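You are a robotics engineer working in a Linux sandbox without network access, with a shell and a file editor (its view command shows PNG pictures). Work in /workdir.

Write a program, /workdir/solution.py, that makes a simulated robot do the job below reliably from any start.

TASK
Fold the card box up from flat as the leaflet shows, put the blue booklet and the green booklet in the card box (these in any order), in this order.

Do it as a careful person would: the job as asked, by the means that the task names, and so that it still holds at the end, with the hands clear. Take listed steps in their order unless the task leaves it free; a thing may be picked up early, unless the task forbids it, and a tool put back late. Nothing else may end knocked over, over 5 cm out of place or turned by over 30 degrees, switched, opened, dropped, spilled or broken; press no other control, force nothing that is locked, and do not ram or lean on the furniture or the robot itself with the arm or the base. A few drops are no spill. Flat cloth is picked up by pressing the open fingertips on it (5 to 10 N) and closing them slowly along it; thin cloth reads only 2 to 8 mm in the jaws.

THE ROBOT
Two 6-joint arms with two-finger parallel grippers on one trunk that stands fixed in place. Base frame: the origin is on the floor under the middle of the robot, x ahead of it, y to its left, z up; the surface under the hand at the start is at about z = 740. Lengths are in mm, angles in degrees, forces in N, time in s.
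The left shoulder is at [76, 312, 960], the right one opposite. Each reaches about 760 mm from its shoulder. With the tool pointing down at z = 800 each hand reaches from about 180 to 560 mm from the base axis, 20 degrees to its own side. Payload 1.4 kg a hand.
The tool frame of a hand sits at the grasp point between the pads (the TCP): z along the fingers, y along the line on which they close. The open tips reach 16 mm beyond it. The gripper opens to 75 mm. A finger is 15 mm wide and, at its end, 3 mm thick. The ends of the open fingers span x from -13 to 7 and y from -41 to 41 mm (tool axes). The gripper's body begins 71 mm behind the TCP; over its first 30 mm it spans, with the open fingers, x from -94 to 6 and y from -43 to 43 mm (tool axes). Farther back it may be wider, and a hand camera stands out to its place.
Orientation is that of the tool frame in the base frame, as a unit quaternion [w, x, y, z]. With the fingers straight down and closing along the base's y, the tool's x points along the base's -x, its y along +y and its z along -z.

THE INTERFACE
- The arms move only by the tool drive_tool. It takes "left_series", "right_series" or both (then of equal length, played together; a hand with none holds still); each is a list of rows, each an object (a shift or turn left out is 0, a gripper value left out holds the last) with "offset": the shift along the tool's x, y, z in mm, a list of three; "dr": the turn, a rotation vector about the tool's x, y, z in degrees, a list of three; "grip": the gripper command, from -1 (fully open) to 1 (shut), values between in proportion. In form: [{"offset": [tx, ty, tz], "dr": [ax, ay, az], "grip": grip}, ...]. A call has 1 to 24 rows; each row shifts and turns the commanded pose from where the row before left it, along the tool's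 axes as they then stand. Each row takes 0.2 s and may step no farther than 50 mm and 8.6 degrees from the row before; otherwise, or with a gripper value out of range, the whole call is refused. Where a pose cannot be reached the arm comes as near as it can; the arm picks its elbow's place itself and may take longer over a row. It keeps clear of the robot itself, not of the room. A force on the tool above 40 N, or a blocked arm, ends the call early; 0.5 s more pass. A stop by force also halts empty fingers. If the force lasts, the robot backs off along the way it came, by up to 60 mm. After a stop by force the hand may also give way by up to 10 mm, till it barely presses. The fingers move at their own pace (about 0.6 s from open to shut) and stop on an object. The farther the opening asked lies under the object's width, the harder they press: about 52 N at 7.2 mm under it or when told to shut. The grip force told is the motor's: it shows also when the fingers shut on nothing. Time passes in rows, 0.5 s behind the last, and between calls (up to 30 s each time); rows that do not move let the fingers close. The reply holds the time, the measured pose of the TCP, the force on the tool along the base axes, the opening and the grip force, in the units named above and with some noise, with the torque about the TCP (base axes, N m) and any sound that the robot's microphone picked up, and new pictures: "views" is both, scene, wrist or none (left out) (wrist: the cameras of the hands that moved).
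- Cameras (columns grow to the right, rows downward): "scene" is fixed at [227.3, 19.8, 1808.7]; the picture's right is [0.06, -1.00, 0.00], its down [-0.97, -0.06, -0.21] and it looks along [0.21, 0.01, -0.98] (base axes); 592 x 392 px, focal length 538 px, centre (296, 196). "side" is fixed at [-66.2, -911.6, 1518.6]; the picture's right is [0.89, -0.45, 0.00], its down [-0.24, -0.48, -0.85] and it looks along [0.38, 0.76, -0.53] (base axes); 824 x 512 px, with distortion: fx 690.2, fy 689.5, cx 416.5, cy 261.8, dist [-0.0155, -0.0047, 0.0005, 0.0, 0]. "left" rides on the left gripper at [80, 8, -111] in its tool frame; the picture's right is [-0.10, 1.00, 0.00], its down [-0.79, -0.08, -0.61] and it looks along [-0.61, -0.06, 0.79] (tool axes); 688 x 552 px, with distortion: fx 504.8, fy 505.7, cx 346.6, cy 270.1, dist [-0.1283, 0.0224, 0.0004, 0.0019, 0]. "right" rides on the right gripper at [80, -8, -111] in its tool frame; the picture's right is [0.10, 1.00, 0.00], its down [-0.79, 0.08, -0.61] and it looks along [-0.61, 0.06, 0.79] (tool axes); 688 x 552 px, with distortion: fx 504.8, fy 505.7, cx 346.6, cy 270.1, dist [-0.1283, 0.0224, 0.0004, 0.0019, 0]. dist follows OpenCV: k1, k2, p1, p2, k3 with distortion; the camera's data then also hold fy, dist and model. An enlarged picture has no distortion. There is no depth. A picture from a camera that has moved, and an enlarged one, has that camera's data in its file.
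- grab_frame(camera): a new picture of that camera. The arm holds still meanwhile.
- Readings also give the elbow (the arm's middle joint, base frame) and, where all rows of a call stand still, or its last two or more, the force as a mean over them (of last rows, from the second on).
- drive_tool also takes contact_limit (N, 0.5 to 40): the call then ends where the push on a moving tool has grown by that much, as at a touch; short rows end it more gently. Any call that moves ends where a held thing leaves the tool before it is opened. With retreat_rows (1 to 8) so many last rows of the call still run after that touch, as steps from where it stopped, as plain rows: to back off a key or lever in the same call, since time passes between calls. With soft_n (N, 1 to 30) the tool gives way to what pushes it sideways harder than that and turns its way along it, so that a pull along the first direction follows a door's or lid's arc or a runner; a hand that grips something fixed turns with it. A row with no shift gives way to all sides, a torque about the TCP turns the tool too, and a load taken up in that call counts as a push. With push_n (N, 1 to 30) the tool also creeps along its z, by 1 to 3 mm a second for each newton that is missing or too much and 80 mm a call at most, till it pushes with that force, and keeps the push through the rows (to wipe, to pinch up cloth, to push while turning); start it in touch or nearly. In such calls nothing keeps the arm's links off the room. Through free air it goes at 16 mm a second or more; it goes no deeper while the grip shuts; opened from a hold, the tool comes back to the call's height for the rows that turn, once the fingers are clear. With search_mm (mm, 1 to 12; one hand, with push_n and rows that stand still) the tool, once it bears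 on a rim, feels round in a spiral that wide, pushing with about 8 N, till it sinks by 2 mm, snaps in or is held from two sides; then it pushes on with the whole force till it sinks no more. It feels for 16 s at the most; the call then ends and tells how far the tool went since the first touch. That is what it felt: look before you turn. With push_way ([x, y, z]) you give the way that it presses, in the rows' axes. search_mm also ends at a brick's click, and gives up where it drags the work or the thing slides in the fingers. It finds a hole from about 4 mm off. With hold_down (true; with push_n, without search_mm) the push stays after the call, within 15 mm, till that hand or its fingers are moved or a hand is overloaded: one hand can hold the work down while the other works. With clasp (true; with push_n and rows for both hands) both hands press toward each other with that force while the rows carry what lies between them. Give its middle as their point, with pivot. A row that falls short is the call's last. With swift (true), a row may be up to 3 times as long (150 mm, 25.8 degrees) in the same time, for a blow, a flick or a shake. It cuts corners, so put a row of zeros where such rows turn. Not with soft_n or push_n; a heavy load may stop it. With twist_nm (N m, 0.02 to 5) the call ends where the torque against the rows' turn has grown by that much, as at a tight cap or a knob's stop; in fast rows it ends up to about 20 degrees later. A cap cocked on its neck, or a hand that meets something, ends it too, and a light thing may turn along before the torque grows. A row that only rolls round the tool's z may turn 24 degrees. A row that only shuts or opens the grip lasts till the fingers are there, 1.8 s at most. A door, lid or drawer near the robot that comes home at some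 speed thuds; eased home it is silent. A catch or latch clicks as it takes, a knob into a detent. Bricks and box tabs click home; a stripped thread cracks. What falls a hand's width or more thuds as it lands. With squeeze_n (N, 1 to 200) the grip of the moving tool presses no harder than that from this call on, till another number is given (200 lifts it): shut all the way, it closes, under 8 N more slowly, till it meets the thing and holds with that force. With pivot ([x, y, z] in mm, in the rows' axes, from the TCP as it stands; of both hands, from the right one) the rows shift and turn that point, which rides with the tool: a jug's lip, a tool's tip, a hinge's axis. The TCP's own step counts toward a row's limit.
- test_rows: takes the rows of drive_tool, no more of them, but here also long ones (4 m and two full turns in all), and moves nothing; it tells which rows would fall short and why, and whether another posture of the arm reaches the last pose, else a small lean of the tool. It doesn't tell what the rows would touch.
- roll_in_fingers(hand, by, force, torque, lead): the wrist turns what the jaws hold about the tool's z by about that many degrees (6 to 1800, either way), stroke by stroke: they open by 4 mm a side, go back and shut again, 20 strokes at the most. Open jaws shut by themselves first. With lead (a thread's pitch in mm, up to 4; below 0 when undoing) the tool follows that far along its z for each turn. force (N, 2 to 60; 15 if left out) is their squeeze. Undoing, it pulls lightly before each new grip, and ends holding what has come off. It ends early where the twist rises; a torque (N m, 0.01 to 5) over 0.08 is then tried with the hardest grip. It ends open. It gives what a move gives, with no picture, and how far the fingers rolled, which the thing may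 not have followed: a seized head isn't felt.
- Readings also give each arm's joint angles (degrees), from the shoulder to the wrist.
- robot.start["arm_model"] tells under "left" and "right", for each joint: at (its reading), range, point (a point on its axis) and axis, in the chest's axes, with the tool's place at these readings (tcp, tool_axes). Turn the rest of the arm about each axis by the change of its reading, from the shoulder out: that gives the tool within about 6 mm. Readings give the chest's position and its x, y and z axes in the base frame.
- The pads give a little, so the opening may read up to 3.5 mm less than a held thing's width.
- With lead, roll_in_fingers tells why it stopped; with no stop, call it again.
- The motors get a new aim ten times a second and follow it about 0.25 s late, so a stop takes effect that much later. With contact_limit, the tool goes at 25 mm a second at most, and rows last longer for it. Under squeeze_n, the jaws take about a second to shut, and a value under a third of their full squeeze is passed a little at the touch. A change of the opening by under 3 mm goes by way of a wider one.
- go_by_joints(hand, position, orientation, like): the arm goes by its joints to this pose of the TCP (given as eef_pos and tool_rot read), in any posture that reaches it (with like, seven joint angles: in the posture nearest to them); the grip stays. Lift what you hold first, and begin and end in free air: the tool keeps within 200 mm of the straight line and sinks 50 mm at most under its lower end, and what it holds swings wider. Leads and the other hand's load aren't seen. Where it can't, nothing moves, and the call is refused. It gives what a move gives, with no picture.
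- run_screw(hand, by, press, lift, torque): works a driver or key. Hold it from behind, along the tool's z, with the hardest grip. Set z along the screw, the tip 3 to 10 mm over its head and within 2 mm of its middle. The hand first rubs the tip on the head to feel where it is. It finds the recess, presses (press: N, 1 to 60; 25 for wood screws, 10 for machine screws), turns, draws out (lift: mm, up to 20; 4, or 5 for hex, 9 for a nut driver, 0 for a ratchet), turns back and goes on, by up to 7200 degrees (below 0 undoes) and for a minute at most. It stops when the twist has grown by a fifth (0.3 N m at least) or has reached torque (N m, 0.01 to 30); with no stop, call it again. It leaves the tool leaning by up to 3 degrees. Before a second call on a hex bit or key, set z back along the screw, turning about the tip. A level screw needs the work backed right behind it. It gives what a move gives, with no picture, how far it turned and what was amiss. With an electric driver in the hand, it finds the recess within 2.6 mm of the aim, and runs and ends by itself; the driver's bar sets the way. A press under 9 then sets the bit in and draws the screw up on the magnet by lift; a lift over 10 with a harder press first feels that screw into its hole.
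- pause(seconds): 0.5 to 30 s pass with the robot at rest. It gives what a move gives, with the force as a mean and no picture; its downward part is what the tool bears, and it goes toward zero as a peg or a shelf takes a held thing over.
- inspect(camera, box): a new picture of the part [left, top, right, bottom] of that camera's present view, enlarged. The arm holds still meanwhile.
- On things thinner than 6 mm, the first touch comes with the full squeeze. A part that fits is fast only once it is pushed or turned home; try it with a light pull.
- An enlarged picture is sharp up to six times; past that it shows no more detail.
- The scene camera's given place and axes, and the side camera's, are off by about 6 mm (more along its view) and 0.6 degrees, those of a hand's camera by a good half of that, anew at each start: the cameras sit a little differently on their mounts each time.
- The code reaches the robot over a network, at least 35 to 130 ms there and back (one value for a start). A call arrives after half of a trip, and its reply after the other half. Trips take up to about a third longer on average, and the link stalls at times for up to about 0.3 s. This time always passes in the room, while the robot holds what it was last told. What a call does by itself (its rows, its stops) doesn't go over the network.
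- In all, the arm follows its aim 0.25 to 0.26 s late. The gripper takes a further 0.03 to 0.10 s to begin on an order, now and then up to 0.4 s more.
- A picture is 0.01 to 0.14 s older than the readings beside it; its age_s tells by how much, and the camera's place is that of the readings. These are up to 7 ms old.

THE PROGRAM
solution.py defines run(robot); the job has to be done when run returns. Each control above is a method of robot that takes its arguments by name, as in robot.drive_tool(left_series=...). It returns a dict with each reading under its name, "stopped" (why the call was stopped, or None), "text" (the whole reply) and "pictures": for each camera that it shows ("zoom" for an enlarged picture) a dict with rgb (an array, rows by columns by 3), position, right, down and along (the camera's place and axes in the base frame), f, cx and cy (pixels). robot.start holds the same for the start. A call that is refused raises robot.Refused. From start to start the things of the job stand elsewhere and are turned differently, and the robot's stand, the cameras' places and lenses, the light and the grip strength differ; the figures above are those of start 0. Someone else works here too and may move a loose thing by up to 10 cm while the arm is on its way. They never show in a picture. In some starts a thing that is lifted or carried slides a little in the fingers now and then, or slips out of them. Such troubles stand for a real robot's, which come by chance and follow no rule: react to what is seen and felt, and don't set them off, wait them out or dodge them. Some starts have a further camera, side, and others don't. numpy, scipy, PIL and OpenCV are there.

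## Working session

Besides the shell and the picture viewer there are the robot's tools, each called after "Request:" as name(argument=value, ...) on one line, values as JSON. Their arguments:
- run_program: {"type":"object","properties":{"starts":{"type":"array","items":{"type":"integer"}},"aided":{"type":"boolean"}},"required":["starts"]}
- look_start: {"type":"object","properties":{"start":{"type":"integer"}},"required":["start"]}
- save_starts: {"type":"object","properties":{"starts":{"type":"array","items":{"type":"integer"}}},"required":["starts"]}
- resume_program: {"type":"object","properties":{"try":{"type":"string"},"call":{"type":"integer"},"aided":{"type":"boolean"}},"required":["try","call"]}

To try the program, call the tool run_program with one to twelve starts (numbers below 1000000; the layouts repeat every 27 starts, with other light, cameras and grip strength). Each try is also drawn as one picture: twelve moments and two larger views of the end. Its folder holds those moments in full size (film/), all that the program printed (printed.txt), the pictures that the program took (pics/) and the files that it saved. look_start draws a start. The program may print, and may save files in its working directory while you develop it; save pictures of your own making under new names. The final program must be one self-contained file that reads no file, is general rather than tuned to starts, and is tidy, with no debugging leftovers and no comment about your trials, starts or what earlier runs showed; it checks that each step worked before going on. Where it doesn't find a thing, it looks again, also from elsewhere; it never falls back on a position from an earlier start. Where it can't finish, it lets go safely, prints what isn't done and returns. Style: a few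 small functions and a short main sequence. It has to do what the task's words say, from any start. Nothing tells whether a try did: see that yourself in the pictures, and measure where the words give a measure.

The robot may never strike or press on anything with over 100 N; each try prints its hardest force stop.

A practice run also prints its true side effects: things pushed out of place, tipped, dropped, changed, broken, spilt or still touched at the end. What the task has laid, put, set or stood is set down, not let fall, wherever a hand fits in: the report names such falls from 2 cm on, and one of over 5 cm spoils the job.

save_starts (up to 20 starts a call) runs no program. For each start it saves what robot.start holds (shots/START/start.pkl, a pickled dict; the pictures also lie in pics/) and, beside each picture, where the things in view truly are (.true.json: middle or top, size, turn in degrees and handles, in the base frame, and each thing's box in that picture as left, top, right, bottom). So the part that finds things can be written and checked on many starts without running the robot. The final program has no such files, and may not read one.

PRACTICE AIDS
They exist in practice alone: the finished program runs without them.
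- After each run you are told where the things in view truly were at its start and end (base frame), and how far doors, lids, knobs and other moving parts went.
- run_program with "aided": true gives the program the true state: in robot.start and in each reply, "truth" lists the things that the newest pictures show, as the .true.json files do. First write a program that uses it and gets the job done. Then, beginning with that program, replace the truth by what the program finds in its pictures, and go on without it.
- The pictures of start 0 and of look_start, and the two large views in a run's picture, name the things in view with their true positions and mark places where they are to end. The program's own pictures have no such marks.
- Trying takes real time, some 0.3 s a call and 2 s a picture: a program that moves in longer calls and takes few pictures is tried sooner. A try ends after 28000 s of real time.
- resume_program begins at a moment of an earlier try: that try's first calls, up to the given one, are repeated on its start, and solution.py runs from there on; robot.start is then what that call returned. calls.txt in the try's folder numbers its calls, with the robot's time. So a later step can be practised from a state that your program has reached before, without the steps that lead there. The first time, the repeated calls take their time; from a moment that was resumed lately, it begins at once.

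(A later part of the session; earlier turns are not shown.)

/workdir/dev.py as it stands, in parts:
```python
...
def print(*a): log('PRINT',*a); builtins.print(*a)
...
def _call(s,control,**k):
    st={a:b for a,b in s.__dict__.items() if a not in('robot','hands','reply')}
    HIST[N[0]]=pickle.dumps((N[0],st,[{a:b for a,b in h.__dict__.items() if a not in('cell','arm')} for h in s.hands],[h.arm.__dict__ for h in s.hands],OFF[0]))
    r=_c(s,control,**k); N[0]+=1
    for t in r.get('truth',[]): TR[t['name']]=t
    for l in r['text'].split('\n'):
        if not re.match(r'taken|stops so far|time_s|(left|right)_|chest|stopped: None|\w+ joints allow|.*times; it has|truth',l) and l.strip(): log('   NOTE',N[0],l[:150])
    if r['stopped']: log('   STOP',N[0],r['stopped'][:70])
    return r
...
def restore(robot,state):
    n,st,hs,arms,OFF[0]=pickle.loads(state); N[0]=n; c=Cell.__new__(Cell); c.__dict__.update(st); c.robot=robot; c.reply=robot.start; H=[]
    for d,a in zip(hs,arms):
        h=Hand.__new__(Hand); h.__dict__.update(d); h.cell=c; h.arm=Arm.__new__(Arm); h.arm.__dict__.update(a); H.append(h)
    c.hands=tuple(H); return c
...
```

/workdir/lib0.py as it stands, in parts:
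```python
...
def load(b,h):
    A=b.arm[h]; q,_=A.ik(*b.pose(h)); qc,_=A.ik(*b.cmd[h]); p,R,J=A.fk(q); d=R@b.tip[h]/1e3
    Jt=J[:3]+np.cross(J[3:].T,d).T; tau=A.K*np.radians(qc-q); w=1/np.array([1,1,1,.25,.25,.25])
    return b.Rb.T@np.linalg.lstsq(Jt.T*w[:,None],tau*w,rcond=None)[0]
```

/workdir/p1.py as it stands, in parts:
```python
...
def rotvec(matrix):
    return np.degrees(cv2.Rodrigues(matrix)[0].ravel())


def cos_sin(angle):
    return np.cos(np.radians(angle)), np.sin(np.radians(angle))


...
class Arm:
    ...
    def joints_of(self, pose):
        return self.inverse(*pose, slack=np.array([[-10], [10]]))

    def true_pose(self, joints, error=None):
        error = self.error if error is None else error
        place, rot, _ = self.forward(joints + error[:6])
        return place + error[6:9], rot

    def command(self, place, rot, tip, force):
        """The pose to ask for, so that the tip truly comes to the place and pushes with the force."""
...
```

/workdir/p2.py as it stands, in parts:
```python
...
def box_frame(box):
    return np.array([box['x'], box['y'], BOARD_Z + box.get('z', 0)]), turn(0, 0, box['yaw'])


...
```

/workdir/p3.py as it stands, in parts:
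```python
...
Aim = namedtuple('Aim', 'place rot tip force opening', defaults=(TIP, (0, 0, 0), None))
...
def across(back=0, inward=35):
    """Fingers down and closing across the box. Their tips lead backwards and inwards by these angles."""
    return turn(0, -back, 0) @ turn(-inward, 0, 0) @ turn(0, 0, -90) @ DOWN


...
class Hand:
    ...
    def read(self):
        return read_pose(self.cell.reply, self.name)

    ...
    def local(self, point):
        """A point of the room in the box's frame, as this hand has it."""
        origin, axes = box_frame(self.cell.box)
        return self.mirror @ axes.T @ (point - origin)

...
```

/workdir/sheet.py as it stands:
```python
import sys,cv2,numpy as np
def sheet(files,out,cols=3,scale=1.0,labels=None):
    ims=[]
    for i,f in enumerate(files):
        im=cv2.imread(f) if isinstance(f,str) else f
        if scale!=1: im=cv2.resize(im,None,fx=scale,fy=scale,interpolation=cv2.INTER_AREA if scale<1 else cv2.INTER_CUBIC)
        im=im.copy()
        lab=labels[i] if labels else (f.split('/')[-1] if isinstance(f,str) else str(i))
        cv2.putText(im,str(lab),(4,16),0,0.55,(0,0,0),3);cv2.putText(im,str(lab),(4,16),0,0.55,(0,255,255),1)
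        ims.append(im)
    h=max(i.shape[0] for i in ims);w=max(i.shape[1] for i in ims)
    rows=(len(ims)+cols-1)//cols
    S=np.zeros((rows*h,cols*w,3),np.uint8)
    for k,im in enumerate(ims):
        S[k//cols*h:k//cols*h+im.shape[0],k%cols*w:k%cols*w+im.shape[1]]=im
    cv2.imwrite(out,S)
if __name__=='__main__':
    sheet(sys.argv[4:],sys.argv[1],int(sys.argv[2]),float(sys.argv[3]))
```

Request:
run_program(starts=[7,1,13], aided=true)

```text
start 7: the program ran to its end; ended at 102 s after 59 calls; force stops 0; side effects: order box back is still touched; picture: runs/061_start7/film.png
truly, at the start (base frame, mm): card box middle [312.0, 24.0, 753.0], turned -91.0 degrees; blue booklet middle [364.0, 361.0, 763.0], turned -62.0 degrees; card box inside top [316.0, 24.0, 755.0], turned -91.0 degrees; green booklet middle [286.0, -313.0, 763.0], turned 176.0 degrees; card box right inner wall middle [311.0, -148.0, 753.0], turned to 0.0 degrees (shut 90.0, open 0.0); card box right wall top middle [311.0, -121.0, 753.0], turned to 0.0 degrees (shut 90.0, open 0.0); card box right outer wall middle [311.0, -94.0, 753.0], turned to 0.0 degrees (shut 90.0, open 0.0); card box right front ear middle [227.0, -92.0, 753.0], turned to 0.0 degrees (shut 90.0, open 0.0); card box right back ear middle [395.0, -94.0, 753.0], turned to 0.0 degrees (shut 90.0, open 0.0); blue work board middle [302.0, 24.0, 746.0], turned -91.0 degrees; card box front wall middle [227.0, 25.0, 753.0], turned to 0.0 degrees (shut 90.0, open 0.0); card box back wall middle [398.0, 23.0, 753.0], turned to 0.0 degrees (shut 90.0, open 0.0); leaflet middle [579.0, -60.0, 873.0], turned -93.0 degrees; card box left outer wall middle [313.0, 141.0, 753.0], turned to 0.0 degrees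 (shut 90.0, open 0.0); card box left front ear middle [229.0, 141.0, 753.0], turned to 0.0 degrees (shut 90.0, open 0.0); card box left back ear middle [398.0, 140.0, 753.0], turned to 0.0 degrees (shut 90.0, open 0.0)
truly, at the end (base frame, mm): card box middle [337.0, 15.0, 759.0], turned -90.0 degrees; blue booklet middle [364.0, 361.0, 763.0], turned -62.0 degrees; card box inside top [341.0, 14.0, 761.0], turned -90.0 degrees; green booklet middle [286.0, -313.0, 763.0], turned 176.0 degrees; card box back wall middle [422.0, 14.0, 753.0], turned to 5.4 degrees (shut 90.0, open 0.0); card box front wall middle [252.0, 15.0, 768.0], turned to 0.8 degrees (shut 90.0, open 0.0); card box right front ear middle [252.0, -102.0, 768.0], turned to 0.0 degrees (shut 90.0, open 0.0); card box left back ear middle [422.0, 131.0, 754.0], turned to 0.2 degrees (shut 90.0, open 0.0); blue work board middle [302.0, 24.0, 746.0], turned -91.0 degrees; card box right back ear middle [420.0, -103.0, 754.0], turned to 0.1 degrees (shut 90.0, open 0.0); card box left outer wall middle [338.0, 132.0, 760.0], turned to 0.3 degrees (shut 90.0, open 0.0); card box right outer wall middle [336.0, -103.0, 760.0], turned to 0.2 degrees (shut 90.0, open 0.0); card box right wall top middle [336.0, -130.0, 760.0], turned to -0.0 degrees (shut 90.0, open 0.0); card box left wall top middle [338.0, 159.0, 760.0], turned to -0.0 degrees (shut 90.0, open 0.0); card box left front ear middle [254.0, 132.0, 768.0], turned to 0.0 degrees (shut 90.0, open 0.0); leaflet middle [579.0, -60.0, 873.0], turned -93.0 degrees
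truly, parts that move: card box right inner wall turns from 90 (shut) to 0 (open) degrees: 0 at the start, 0 to 0 on the way, -0 at the end; card box right wall top turns from 90 (shut) to 0 (open) degrees: 0 at the start, 0 to 0 on the way, -0 at the end; card box right outer wall turns from 90 (shut) to 0 (open) degrees: 0 at the start, 0 to 0.2 on the way, 0.2 at the end; card box right front ear turns from 90 (shut) to 0 (open) degrees: 0 at the start, 0 to 0 on the way, 0 at the end; card box right back ear turns from 90 (shut) to 0 (open) degrees: 0 at the start, 0 to 0.1 on the way, 0.1 at the end; card box front wall turns from 90 (shut) to 0 (open) degrees: 0 at the start, 0 to 4.6 on the way, 0.8 at the end; card box back wall turns from 90 (shut) to 0 (open) degrees: 0 at the start, 0 to 32.2 on the way, 5.4 at the end; card box left outer wall turns from 90 (shut) to 0 (open) degrees: 0 at the start, 0 to 0.3 on the way, 0.3 at the end
Not done: out of reach, approached as far as the arm can: row 3 (row 3: the arm would meet the robot's body; short by 20.0 mm and 2.0 degrees)

start 1: the program ran to its end; ended at 351 s after 203 calls; force stops 0; side effects: pocket blue is still touched; picture: runs/061_start1/film.png
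truly, at the start (base frame, mm): card box middle [516.0, 90.0, 753.0], turned -90.0 degrees; blue booklet middle [591.0, 368.0, 763.0], turned -37.0 degrees; card box inside top [520.0, 90.0, 755.0], turned -90.0 degrees; green booklet middle [542.0, -211.0, 763.0], turned 53.0 degrees; card box left front ear middle [432.0, 206.0, 753.0], turned to 0.0 degrees (shut 90.0, open 0.0); card box left inner wall middle [516.0, 261.0, 753.0], turned to 0.0 degrees (shut 90.0, open 0.0); card box left wall top middle [516.0, 235.0, 753.0], turned to 0.0 degrees (shut 90.0, open 0.0)
truly, at the end (base frame, mm): card box middle [457.0, 80.0, 753.0], turned -88.0 degrees; blue booklet middle [591.0, 367.0, 763.0], turned -36.0 degrees; card box inside top [461.0, 80.0, 755.0], turned -88.0 degrees; green booklet middle [542.0, -210.0, 763.0], turned 53.0 degrees; card box left back ear middle [491.0, 171.0, 778.0], turned to 89.5 degrees (shut 90.0, open 0.0); card box left outer wall middle [455.0, 174.0, 778.0], turned to 89.5 degrees (shut 90.0, open 0.0); card box left wall top middle [455.0, 170.0, 802.0], turned to 80.0 degrees (shut 90.0, open 0.0); card box left inner wall middle [455.0, 167.0, 779.0], turned to 99.0 degrees (shut 90.0, open 0.0); card box left front ear middle [420.0, 169.0, 777.0], turned to 89.5 degrees (shut 90.0, open 0.0); blue work board middle [506.0, 90.0, 746.0], turned -90.0 degrees; card box back wall middle [520.0, 82.0, 778.0], turned to 86.2 degrees (shut 90.0, open 0.0); leaflet middle [798.0, 146.0, 873.0], turned -88.0 degrees; card box front wall middle [396.0, 78.0, 778.0], turned to 89.5 degrees (shut 90.0, open 0.0); card box right back ear middle [547.0, -19.0, 775.0], turned to -63.2 degrees (shut 90.0, open 0.0); card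 box right inner wall middle [460.0, -6.0, 779.0], turned to 98.2 degrees (shut 90.0, open 0.0); card box right wall top middle [460.0, -10.0, 802.0], turned to 80.9 degrees (shut 90.0, open 0.0)
truly, parts that move: card box left front ear turns from 90 (shut) to 0 (open) degrees: 0 at the start, 0 to 159.2 on the way, 89.5 at the end; card box left inner wall turns from 90 (shut) to 0 (open) degrees: 0 at the start, 0 to 109.9 on the way, 99 at the end; card box left wall top turns from 90 (shut) to 0 (open) degrees: 0 at the start, 0 to 100.1 on the way, 80 at the end; card box left outer wall turns from 90 (shut) to 0 (open) degrees: 0 at the start, 0 to 90.6 on the way, 89.5 at the end; card box right front ear turns from 90 (shut) to 0 (open) degrees: 0 at the start, 0 to 159.4 on the way, 89.5 at the end; card box right wall top turns from 90 (shut) to 0 (open) degrees: 0 at the start, 0 to 100.4 on the way, 80.9 at the end; card box right inner wall turns from 90 (shut) to 0 (open) degrees: 0 at the start, 0 to 110.9 on the way, 98.2 at the end; card box right outer wall turns from 90 (shut) to 0 (open) degrees: 0 at the start, 0 to 90.6 on the way, 89.4 at the end
Not done: a finger has landed on the booklet

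start 13: the program ran to its end; ended at 343 s after 216 calls; force stops 0; side effects: none; picture: runs/061_start13/film.png
truly, at the start (base frame, mm): card box middle [421.0, 71.0, 753.0], turned -90.0 degrees; blue booklet middle [431.0, 440.0, 759.0], turned -136.0 degrees; card box inside top [425.0, 71.0, 755.0], turned -90.0 degrees; green booklet middle [343.0, -250.0, 763.0], turned -110.0 degrees; card box left front ear middle [336.0, 187.0, 753.0], turned to 0.0 degrees (shut 90.0, open 0.0); card box right front ear middle [337.0, -47.0, 753.0], turned to 0.0 degrees (shut 90.0, open 0.0); card box left wall top middle [420.0, 215.0, 753.0], turned to 0.0 degrees (shut 90.0, open 0.0); card box left outer wall middle [420.0, 188.0, 753.0], turned to 0.0 degrees (shut 90.0, open 0.0); card box left inner wall middle [420.0, 242.0, 753.0], turned to 0.0 degrees (shut 90.0, open 0.0); card box front wall middle [335.0, 70.0, 753.0], turned to 0.0 degrees (shut 90.0, open 0.0); card box right outer wall middle [421.0, -47.0, 753.0], turned to 0.0 degrees (shut 90.0, open 0.0); card box right wall top middle [421.0, -74.0, 753.0], turned to 0.0 degrees (shut 90.0, open 0.0); card box right inner wall middle [421.0, -101.0, 753.0], turned to 0.0 degrees (shut 90.0, open 0.0); blue work board middle [411.0, 70.0, 746.0], turned -90.0 degrees; card box left back ear middle [504.0, 188.0, 753.0], turned to 0.0 degrees (shut 90.0, open 0.0); card box back wall middle [506.0, 71.0, 753.0], turned to -0.0 degrees (shut 90.0, open 0.0)
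truly, at the end (base frame, mm): card box middle [437.0, 67.0, 753.0], turned -90.0 degrees; blue booklet middle [443.0, 103.0, 766.0], turned -91.0 degrees; card box inside top [441.0, 67.0, 755.0], turned -90.0 degrees; green booklet middle [439.0, 30.0, 766.0], turned -90.0 degrees; card box right wall top middle [437.0, -23.0, 802.0], turned to 80.7 degrees (shut 90.0, open 0.0); card box right inner wall middle [437.0, -20.0, 779.0], turned to 98.3 degrees (shut 90.0, open 0.0); card box front wall middle [375.0, 67.0, 778.0], turned to 89.7 degrees (shut 90.0, open 0.0); card box right front ear middle [402.0, -23.0, 776.0], turned to 89.5 degrees (shut 90.0, open 0.0); card box right outer wall middle [437.0, -27.0, 778.0], turned to 89.5 degrees (shut 90.0, open 0.0); card box right back ear middle [472.0, -23.0, 778.0], turned to 89.5 degrees (shut 90.0, open 0.0); card box back wall middle [499.0, 67.0, 778.0], turned to 87.0 degrees (shut 90.0, open 0.0); blue work board middle [411.0, 71.0, 746.0], turned -90.0 degrees; card box left wall top middle [437.0, 157.0, 802.0], turned to 82.4 degrees (shut 90.0, open 0.0); card box left inner wall middle [437.0, 153.0, 779.0], turned to 96.6 degrees (shut 90.0, open 0.0); card box left front ear middle [402.0, 157.0, 776.0], turned to 89.5 degrees (shut 90.0, open 0.0); card box left outer wall middle [437.0, 160.0, 778.0], turned to 89.4 degrees (shut 90.0, open 0.0)
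truly, parts that move: card box left front ear turns from 90 (shut) to 0 (open) degrees: 0 at the start, 0 to 158.9 on the way, 89.5 at the end; card box right front ear turns from 90 (shut) to 0 (open) degrees: 0 at the start, 0 to 158.4 on the way, 89.5 at the end; card box left wall top turns from 90 (shut) to 0 (open) degrees: 0 at the start, 0 to 99.7 on the way, 82.4 at the end; card box left outer wall turns from 90 (shut) to 0 (open) degrees: 0 at the start, 0 to 90.6 on the way, 89.4 at the end; card box left inner wall turns from 90 (shut) to 0 (open) degrees: 0 at the start, 0 to 108.3 on the way, 96.6 at the end; card box front wall turns from 90 (shut) to 0 (open) degrees: 0 at the start, 0 to 93.7 on the way, 89.7 at the end; card box right outer wall turns from 90 (shut) to 0 (open) degrees: 0 at the start, 0 to 90.6 on the way, 89.5 at the end; card box right wall top turns from 90 (shut) to 0 (open) degrees: 0 at the start, 0 to 99.6 on the way, 80.7 at the end
Not done: the green booklet does not lie in the box
```

```bash
cd /workdir; sed -n '34,70p' runs/061_start7/log.txt | cut -c1-130; echo; grep -E "drag|FIT|wipe_back:3|raise_fro:39|COVER|pick_|ARM" runs/061_start1/log.txt | cut -c1-150; echo;  grep -E "ARM|raise_fro:39|COVER|pick_|lay_" runs/061_start13/log.txt | cut -c1-130
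```

```text
24 calibrate:7 l [12 60 89] e [2 0 -1] op74.8  box[0 0 0]
   NOTE 26 head pan, tilt: [0.9, 66.1]
26 calibrate:7 l [29 110 71] e [-1 0 1] op74.8  box[0 0 0]
   NOTE 28 head pan, tilt: [0.9, 66.1]
28 calibrate:11 l [1 38 20] e [1 -2 2] op0.0  box[0 0 0]
   NOTE 29 head pan, tilt: [0.9, 66.1]
29 calibrate:12 l [-9 48 2] e [-9 8 -1] op0.0  box[0 0 0]
ARM [80, 101, 156, 120, 157] [-0.6 -0.1 1 1.4 1.2 -1.1 12.8 -3.8 0 3.2 -3.4 -7.3 -0.2 0.2 0.2] touch -0.7>-0.3
   NOTE 30 head pan, tilt: [0.9, 66.1]
30 calibrate:14 l [-1 201 129] e [-1 1 -1] op0.0  box[0 0 0]
   NOTE 31 head pan, tilt: [0.9, 66.1]
31 park:3 l [-52 454 187] e [0 0 -1] op0.0  box[0 0 0]
   NOTE 32 head pan, tilt: [0.9, 66.1]
32 look:2 l [0 165 129] e [0 0 -1] op0.0  box[0 0 0]
   NOTE 33 head pan, tilt: [0.9, 66.1]
33 look:3 l op74.9  box[0 0 0]
34 FIT n 133  [315.4 25 -0.2] box[0.6 1.1 0.1]
   NOTE 35 head pan, tilt: [0.9, 66.1]
35 drag_blan:9 l [47 1 17] e [2 1 1] op0.0  box[0.6 1.1 0.1]
   NOTE 36 head pan, tilt: [0.9, 66.1]
36 drag_blan:10 l [74 -2 6] e [0 -2 3] op0.0  box[18.7 -4.6 1.1]
   NOTE 37 head pan, tilt: [0.9, 66.1]
37 drag_blan:11 l [72 -1 59] e [-3 -1 -1] op0.0  box[18.7 -4.6 1.1]
   NOTE 38 head pan, tilt: [0.9, 66.1]
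38 look:2 l [0 164 130] e [0 -1 0] op0.0  box[-10.9 -4.6 1.1]
   NOTE 39 head pan, tilt: [0.9, 66.1]
39 look:3 l op74.3  box[-10.9 -4.6 1.1]
40 FIT n 159  [333.8 20.1 0] box[0.3 0.2 0.9]
   NOTE 41 head pan, tilt: [0.9, 66.1]
41 drag_blan:9 l [47 0 18] e [2 0 2] op0.0  box[0.3 0.2 0.9]
   NOTE 42 head pan, tilt: [0.9, 66.1]
42 drag_blan:10 l [55 0 5] e [-1 0 2] op0.0  box[4.3 -1.7 0.9]
   NOTE 43 head pan, tilt: [0.9, 66.1]
43 drag_blan:11 l [56 -1 58] e [0 -1 -2] op0.0  box[4.3 -1.7 0.9]
   NOTE 44 head pan, tilt: [0.9, 66.1]
44 look:2 l [-1 165 130] e [-1 0 0] op0.0  box[-6.8 -1.7 0.9]
   NOTE 45 head pan, tilt: [0.9, 66.1]

3 FIT n 473  [512.3 92.3 0.2] 
3 FIT n 473  [512.4 92.3 0.2] 
ARM [154, 120, 132, 141, 163] [-0.5 -0.5 1.8 1.1 -0.7 0.2 9.7 3.3 -0.1 10.2 3.8 -12.2 -0.2 -0.4 -0.2] touch -2.4>-0.9
ARM [160, 149, 173, 128, 181] [-0.6 -0.8 1.6 -0.7 -0.8 -1 0.7 0.2 -0.1 5.3 0.8 -2.3 0 0.1 0] touch -0.3>-0.2
34 FIT n 234  [512.9 93.5 0.3] box[-0.5 -1.2 -0.1]
35 drag_blan:9 l [-45 2 17] e [0 2 1] op0.0  box[-0.5 -1.2 -0.1]
36 drag_blan:10 l [-71 1 4] e [3 1 1] op0.0  box[-11.5 -4.2 -0.1]
37 drag_blan:11 l [-74 2 58] e [0 2 -2] op0.0  box[-11.5 -4.2 -0.1]
40 FIT n 257  [501.1 90 0.3] box[0.3 -0.7 -0.1]
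41 drag_blan:9 l [-42 3 17] e [3 3 1] op0.0  box[0.3 -0.7 -0.1]
42 drag_blan:10 l [-60 1 5] e [2 1 2] op0.0  box[-2.7 -1.7 -0.1]
43 drag_blan:11 l [-61 2 59] e [1 2 -1] op0.0  box[-2.7 -1.7 -0.1]
46 FIT n 252  [498.3 88.6 0.4] box[0.1 -0.3 -0.2]
47 drag_blan:9 l [-45 0 19] e [0 0 3] op0.0  box[0.1 -0.3 -0.2]
48 drag_blan:10 l [-57 0 4] e [2 0 1] op0.0  box[-0.9 -1.3 -0.2]
49 drag_blan:11 l [-59 0 59] e [1 0 -1] op0.0  box[-0.9 -1.3 -0.2]
58 FIT n 116 tilt 5.6/5.2 [497.5 89.3 0.4] box[-0.1 -2 0.8] t5
68 raise_fro:39 r [-112 27 25] e [6 -5 1] op2.2 fw94 bw36 box[-54.2 -0.2 1.8]
72 FIT n 136 front 95.1/94.6 back 38.1/36.5 [442.8 89.3 1.6] box[0.6 -0.3 0.6]
86 wipe_back:32 l [34 53 19] e [1 3 -1] op40.9 rbe-9 bw141 lbe-9 box[0.6 0.7 0.6]
87 wipe_back:32 l [31 54 16] e [-2 4 -2] op40.6 rbe-16 bw144 lbe-16 box[0.6 0.7 0.6]
88 wipe_back:32 l [29 55 13] e [-1 5 -1] op40.3 rbe-24 bw147 lbe-24 box[0.6 0.7 0.6]
91 wipe_back:34 l [48 148 118] e [-2 -2 -2] op40.3 rbe-52 bw91 lbe-28 box[0.6 0.7 0.6]
94 FIT n 155 front 64.5/64.7 back 92.0/91.5 left back ear -28.6/-28.5 right back ear -19.8/-52.1 [443.5 91.3 1.9] box[-0.1 -1.2 0.3]
98 FIT n 145 back 92.6/91.5 left back ear -29.0/-28.5 [444.4 93.3 2.4] box[0 -2.2 -0.2]
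111 FIT n 145 back 90.2/89.5 [444.5 92.4 2.4] box[-0.1 -1.3 -0.2]
142 FIT n 156 front 84.7/83.9 back 90.0/89.5 [445.8 85.6 2.3] box[-0.4 -1.6 -0.1]
148 FIT n 134 back 89.5/89.5 right back ear -27.1/-26.6 [448.4 83.8 2.5] box[1 0.3 -0.3]
161 FIT n 129 back 86.4/86.4 [449.8 82.2 2.1] box[-0.4 1.9 0.1]
198 COVER blue [583.4 369.8 774] err [2.9 0.8] -1 z 763.0 tilt 0
199 pick_book:2 l op75.0  box[3.6 -0.1 0.1]
200 pick_book:3 l [131 270 100] e [-4 -1 0] op75.0  box[3.6 -0.1 0.1]
201 COVER blue [589.3 370.8 774] err [-3 -0.2] -1 z 763.0 tilt 0
202 pick_book:7 l [143 282 40] e [-8 -2 5] op75.0  box[3.6 -0.1 0.1]
203 pick_book:8 l [132 277 15] e [-18 -6 21] op74.9  box[3.6 -0.1 0.1]

ARM [59, 101, 131, 123, 153] [0.4 0.1 0.8 1.4 0.8 3.8 -12.6 -7.9 0.1 -2.1 3.2 -1.5 0.7 0.7 0] touch -0.6>-0.2
ARM [104, 130, 143, 133, 156] [-0.8 -0.6 1 -2.4 -1.7 1.8 -32.6 -5.2 0 3.4 -3 -7.8 0 0.1 0.1] touch -0.3>-0.2
53 raise_fro:39 r [-60 30 28] e [8 -2 3] op2.3 fw93 bw36 box[-1.7 -2 0]
177 COVER blue [404.9 434.1 774] err [-2.8 1.6] -2 z 759.0 tilt 9
178 pick_book:2 l op75.1  box[3.6 7.4 0.9]
179 pick_book:3 l [-17 386 99] e [0 0 -1] op75.1  box[3.6 7.4 0.9]
180 COVER blue [401.6 439.1 774] err [0.5 -3.5] 0 z 759.0 tilt 9
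181 pick_book:7 l [-8 385 37] e [1 3 2] op75.1  box[3.6 7.4 0.9]
182 pick_book:8 l [-8 383 -3] e [1 1 3] op75.1  box[3.6 7.4 0.9]
183 pick_book:12 l [-11 382 -2] e [-2 0 -3] op75.1  box[3.6 7.4 0.9]
184 pick_book:13 l op57.4  box[3.6 7.4 0.9]
185 pick_book:15 l [-12 381 71] e [-3 -1 -5] op57.4  box[3.6 7.4 0.9]
186 lay_bookl:3 l [0 36 76] e [0 0 0] op56.7  box[3.6 7.4 0.9]
190 lay_bookl:6 l [0 34 20] e [0 -2 0] op56.7  box[-2.4 3.9 0.4]
191 lay_bookl:7 l [0 34 10] e [0 -2 5] op56.7  box[-2.4 3.9 0.4]
192 lay_bookl:8 l op63.4  box[-2.4 3.9 0.4]
193 lay_bookl:9 l [-13 37 98] e [2 1 -2] op63.4  box[-2.4 3.9 0.4]
194 COVER blue [420.2 92 774] err [-2.5 2.7] 1 z 766.0 tilt 0
198 COVER green [318.7 -255 774] err [0.4 0] 0 z 763.0 tilt 0
199 pick_book:2 r op75.0  box[-2.4 3.9 0.4]
200 pick_book:3 r [-106 309 102] e [2 -1 2] op75.0  box[-2.4 3.9 0.4]
201 COVER green [315.3 -253.1 774] err [3.8 -1.9] 0 z 763.0 tilt 0
202 pick_book:7 r [-98 312 36] e [0 -1 1] op75.0  box[-2.4 3.9 0.4]
203 pick_book:8 r [-96 312 -3] e [2 -2 3] op74.9  box[-2.4 3.9 0.4]
204 pick_book:12 r [-100 312 -1] e [-2 -1 -2] op75.0  box[-2.4 3.9 0.4]
205 pick_book:13 r op56.0  box[-2.4 3.9 0.4]
206 pick_book:15 r [-100 314 74] e [-2 0 -2] op56.0  box[-2.4 3.9 0.4]
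207 lay_bookl:3 r [2 36 77] e [2 0 1] op56.0  box[-2.4 3.9 0.4]
211 lay_bookl:6 r [0 37 19] e [0 1 -1] op56.0  box[-1.5 -2.1 0.3]
212 lay_bookl:7 r [0 38 5] e [0 2 0] op56.0  box[-1.5 -2.1 0.3]
213 lay_bookl:8 r op64.3  box[-1.5 -5.1 0.3]
214 lay_bookl:9 r [-16 38 97] e [-1 2 -3] op64.3  box[-1.5 -5.1 0.3]
215 COVER green None
```

```bash
cd /workdir; sed -i "s/|truth',l)/|truth|head pan',l)/" dev.py; grep -E "^(149|15[0-9]|16[01]) " runs/061_start1/log.txt | cut -c1-130; grep -v NOTE runs/061_start7/log.txt | tail -12 | cut -c1-130; a=$(ls runs/061_start13/pics/*.png | tail -1); b=$(ls runs/061_start13/pics/*left.png | tail -2); c=$(ls runs/061_start1/pics/*right.png | tail -2); d=$(ls runs/061_start13/pics/*scene.png | tail -1); python3 sheet.py view/a.png 3 0.55 $a $b $c $d
```

```text
149 fold_ear:13 r [120 102 64] e [20 -10 44] op55.7 rbe-44 bw83 box[1 0.3 -0.3]
150 fold_ear:14 r [60 63 24] e [0 1 2] op55.6 rbe-21 box[1 0.3 -0.3]
151 fold_ear:15 r op14.9 bw85 box[1 0.3 -0.3]
153 fold_ear:17 r [50 64 78] e [0 2 -2] op45.5  box[0 0.3 -0.3]
154 fold_ear:13 r [-78 125 26] e [9 1 6] op56.5  box[0 0.3 -0.3]
155 fold_ear:14 r [-60 65 23] e [0 3 1] op56.4 rfe134 box[1 0.3 -0.3]
156 fold_ear:15 r op14.6 rfe159 box[1 0.3 -0.3]
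158 fold_ear:17 r [-50 63 78] e [0 1 -2] op44.9 rfe88 box[1 0.3 -0.3]
159 look:2 r [-30 164 130] e [-1 -1 0] op44.9  box[1 0.3 -0.3]
160 look:3 r op74.5  box[1 0.3 -0.3]
161 FIT n 129 back 86.4/86.4 [449.8 82.2 2.1] box[-0.4 1.9 0.1]
49 drag_blan:11 l [52 1 59] e [0 1 -1] op0.1  box[3.1 -1.7 -0.1]
50 raise_fro:4 r [-54 200 130] e [1 0 0] op0.0  box[-3.8 -1.7 -0.1]
51 raise_fro:5 l [95 4 19] e [1 -1 3] op0.1  box[-3.8 -1.7 -0.1]
52 raise_fro:6 l [86 7 -1] e [-8 2 -4] op0.1  box[-3.8 -0.7 0.9]
53 flick_fro:3 r [-123 30 13] e [0 -2 1] op74.8  box[-3.8 -0.7 0.9]
54 flick_fro:4 r [-124 36 2] e [-4 4 2] op74.8  box[-3.8 -0.7 0.9]
55 flick_fro:6 r [-108 38 2] e [2 6 0] op74.8  box[-3.8 -0.7 0.9]
56 flick_fro:7 r [-76 39 96] e [1 7 -6] op74.8 fw4 bw32 box[6.2 -1.5 0.9] t33
57 flick_fro:8 r [-127 31 100] e [1 -1 0] op74.8 bw5 box[-3.8 -0.7 0.9] t6
58 FIT n 146 tilt 6.5/5.4 [342.5 19.9 0.2] box[-1.4 -2.5 0.7] t6
PRINT Not done: out of reach, approached as far as the arm can: row 3 (row 3: the arm would meet the robot's body; short by 20.0 m
END 59
```

View /workdir/view/a.png

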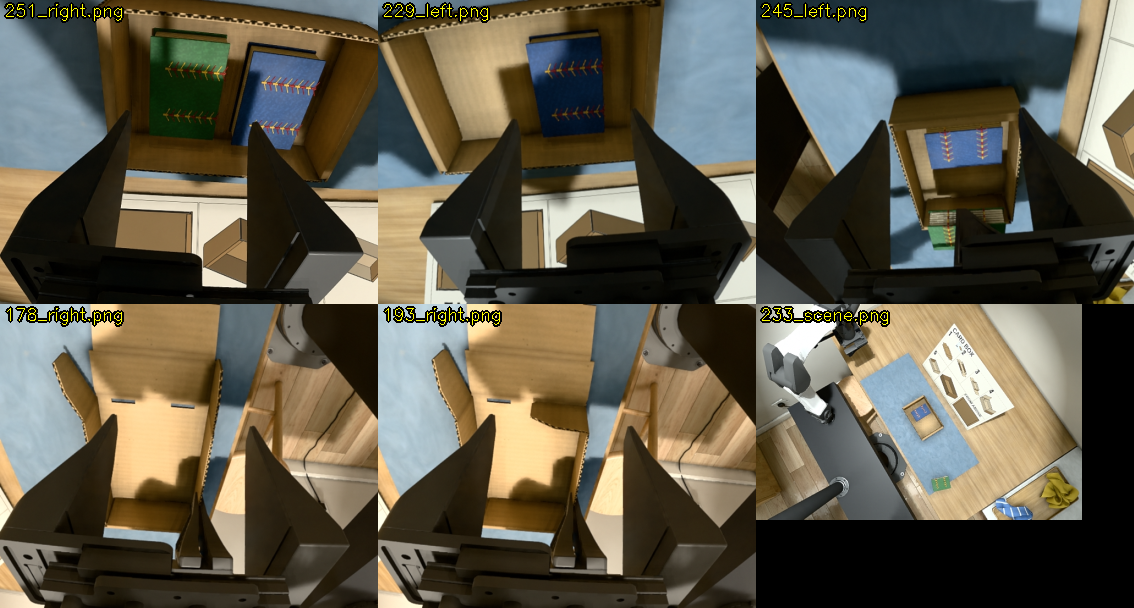

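```bash
cd /workdir; cat > off.py <<'E'
import os,sys,glob; os.chdir('/tmp')
for f in ('p1','p2','p3','p4','dev'): exec(open('/workdir/%s.py'%f).read())
import builtins; print=builtins.print; log=print
def state(run,call):
    class R: start={}
    return restore(R,pickle.load(open(glob.glob('/workdir/runs/%s*/hist.pkl'%run)[0],'rb'))[call])
def pic(path):
    import json; c=json.load(open(path.replace('.png','.json'))); c['rgb']=cv2.imread(path)[:,:,::-1].copy(); return c
E
cat > t6.py <<'E'
exec(open('/workdir/off.py').read())
c=state('061_start1/../061_start1/.',148) if 0 else restore(type('R',(),{'start':{}}),pickle.load(open('/workdir/runs/061_start1/hist.pkl','rb'))[148]); h=c.hands[1]; print(c.box,h.arm.error)
def show(a):
    p,Q=h.command(a); j=h.arm.joints_of((p,Q)); t,T=h.arm.true_pose(j)
    print(np.array(a.place),h.local(t+T@h.mirror@a.tip)-a.place,rotvec((box_frame(c.box)[1]@h.mirror@a.rot@h.mirror).T@T),j)
for lim in (11.5,32):
  h.arm.limits[0,2]=lim
  for ang,z in ((-45,75),(-45,20),(0,20),(45,20)):
    cc,s=cos_sin(ang); show(Aim((65-40*s+9*cc,90+40*cc+9*s,z),across(0,32),(-2,-28,16)))
E
python3 t6.py
```

```text
{'x': np.float64(448.41680917310475), 'y': np.float64(83.75839959677339), 'yaw': np.float64(2.508231591570904), 'front': 89, 'back': np.float64(89.53832793701838), 'left back ear': 88, 'right back ear': np.float64(-27.090519537855606), 'left front ear': 88, 'left outer': 90, 'left top': 80, 'left inner': 100} [-0.5 -0.5 1.8 1.1 -0.7 0.2 9.7 3.3 -0.1 10.2 3.8 -12.2 -0.2 -0.4 -0.2]
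[99.6 111.9 75] [-3.9 1.4 -4.9] [2.6 -1 0.1] [23 75.9 16.4 70 61 -65.4]
[99.6 111.9 20] [-0.4 0.1 -0.1] [1.6 -0.6 -0.2] [23.1 81.6 16.1 65.7 61 -66.2]
[74 130 20] [0 0 0] [0 0 0] [22.2 67.3 44.8 53.9 60.7 -68]
[43.1 124.6 20] [0 0 0] [0 0 0] [23.9 58.3 62.5 44.3 61 -66]
[99.6 111.9 75] [-0.5 0.1 -0.1] [4.9 -1.9 -0.6] [23 67.7 32 59.7 61.1 -64.6]
[99.6 111.9 20] [-0.3 0.1 0] [3.1 -1.1 -0.4] [23.1 73.9 32 55.8 61.1 -65.5]
[74 130 20] [0 0 0] [0 0 0] [22.2 67.3 44.8 53.9 60.7 -68]
[43.1 124.6 20] [0 0 0] [0 0 0] [23.9 58.3 62.5 44.3 61 -66]
```

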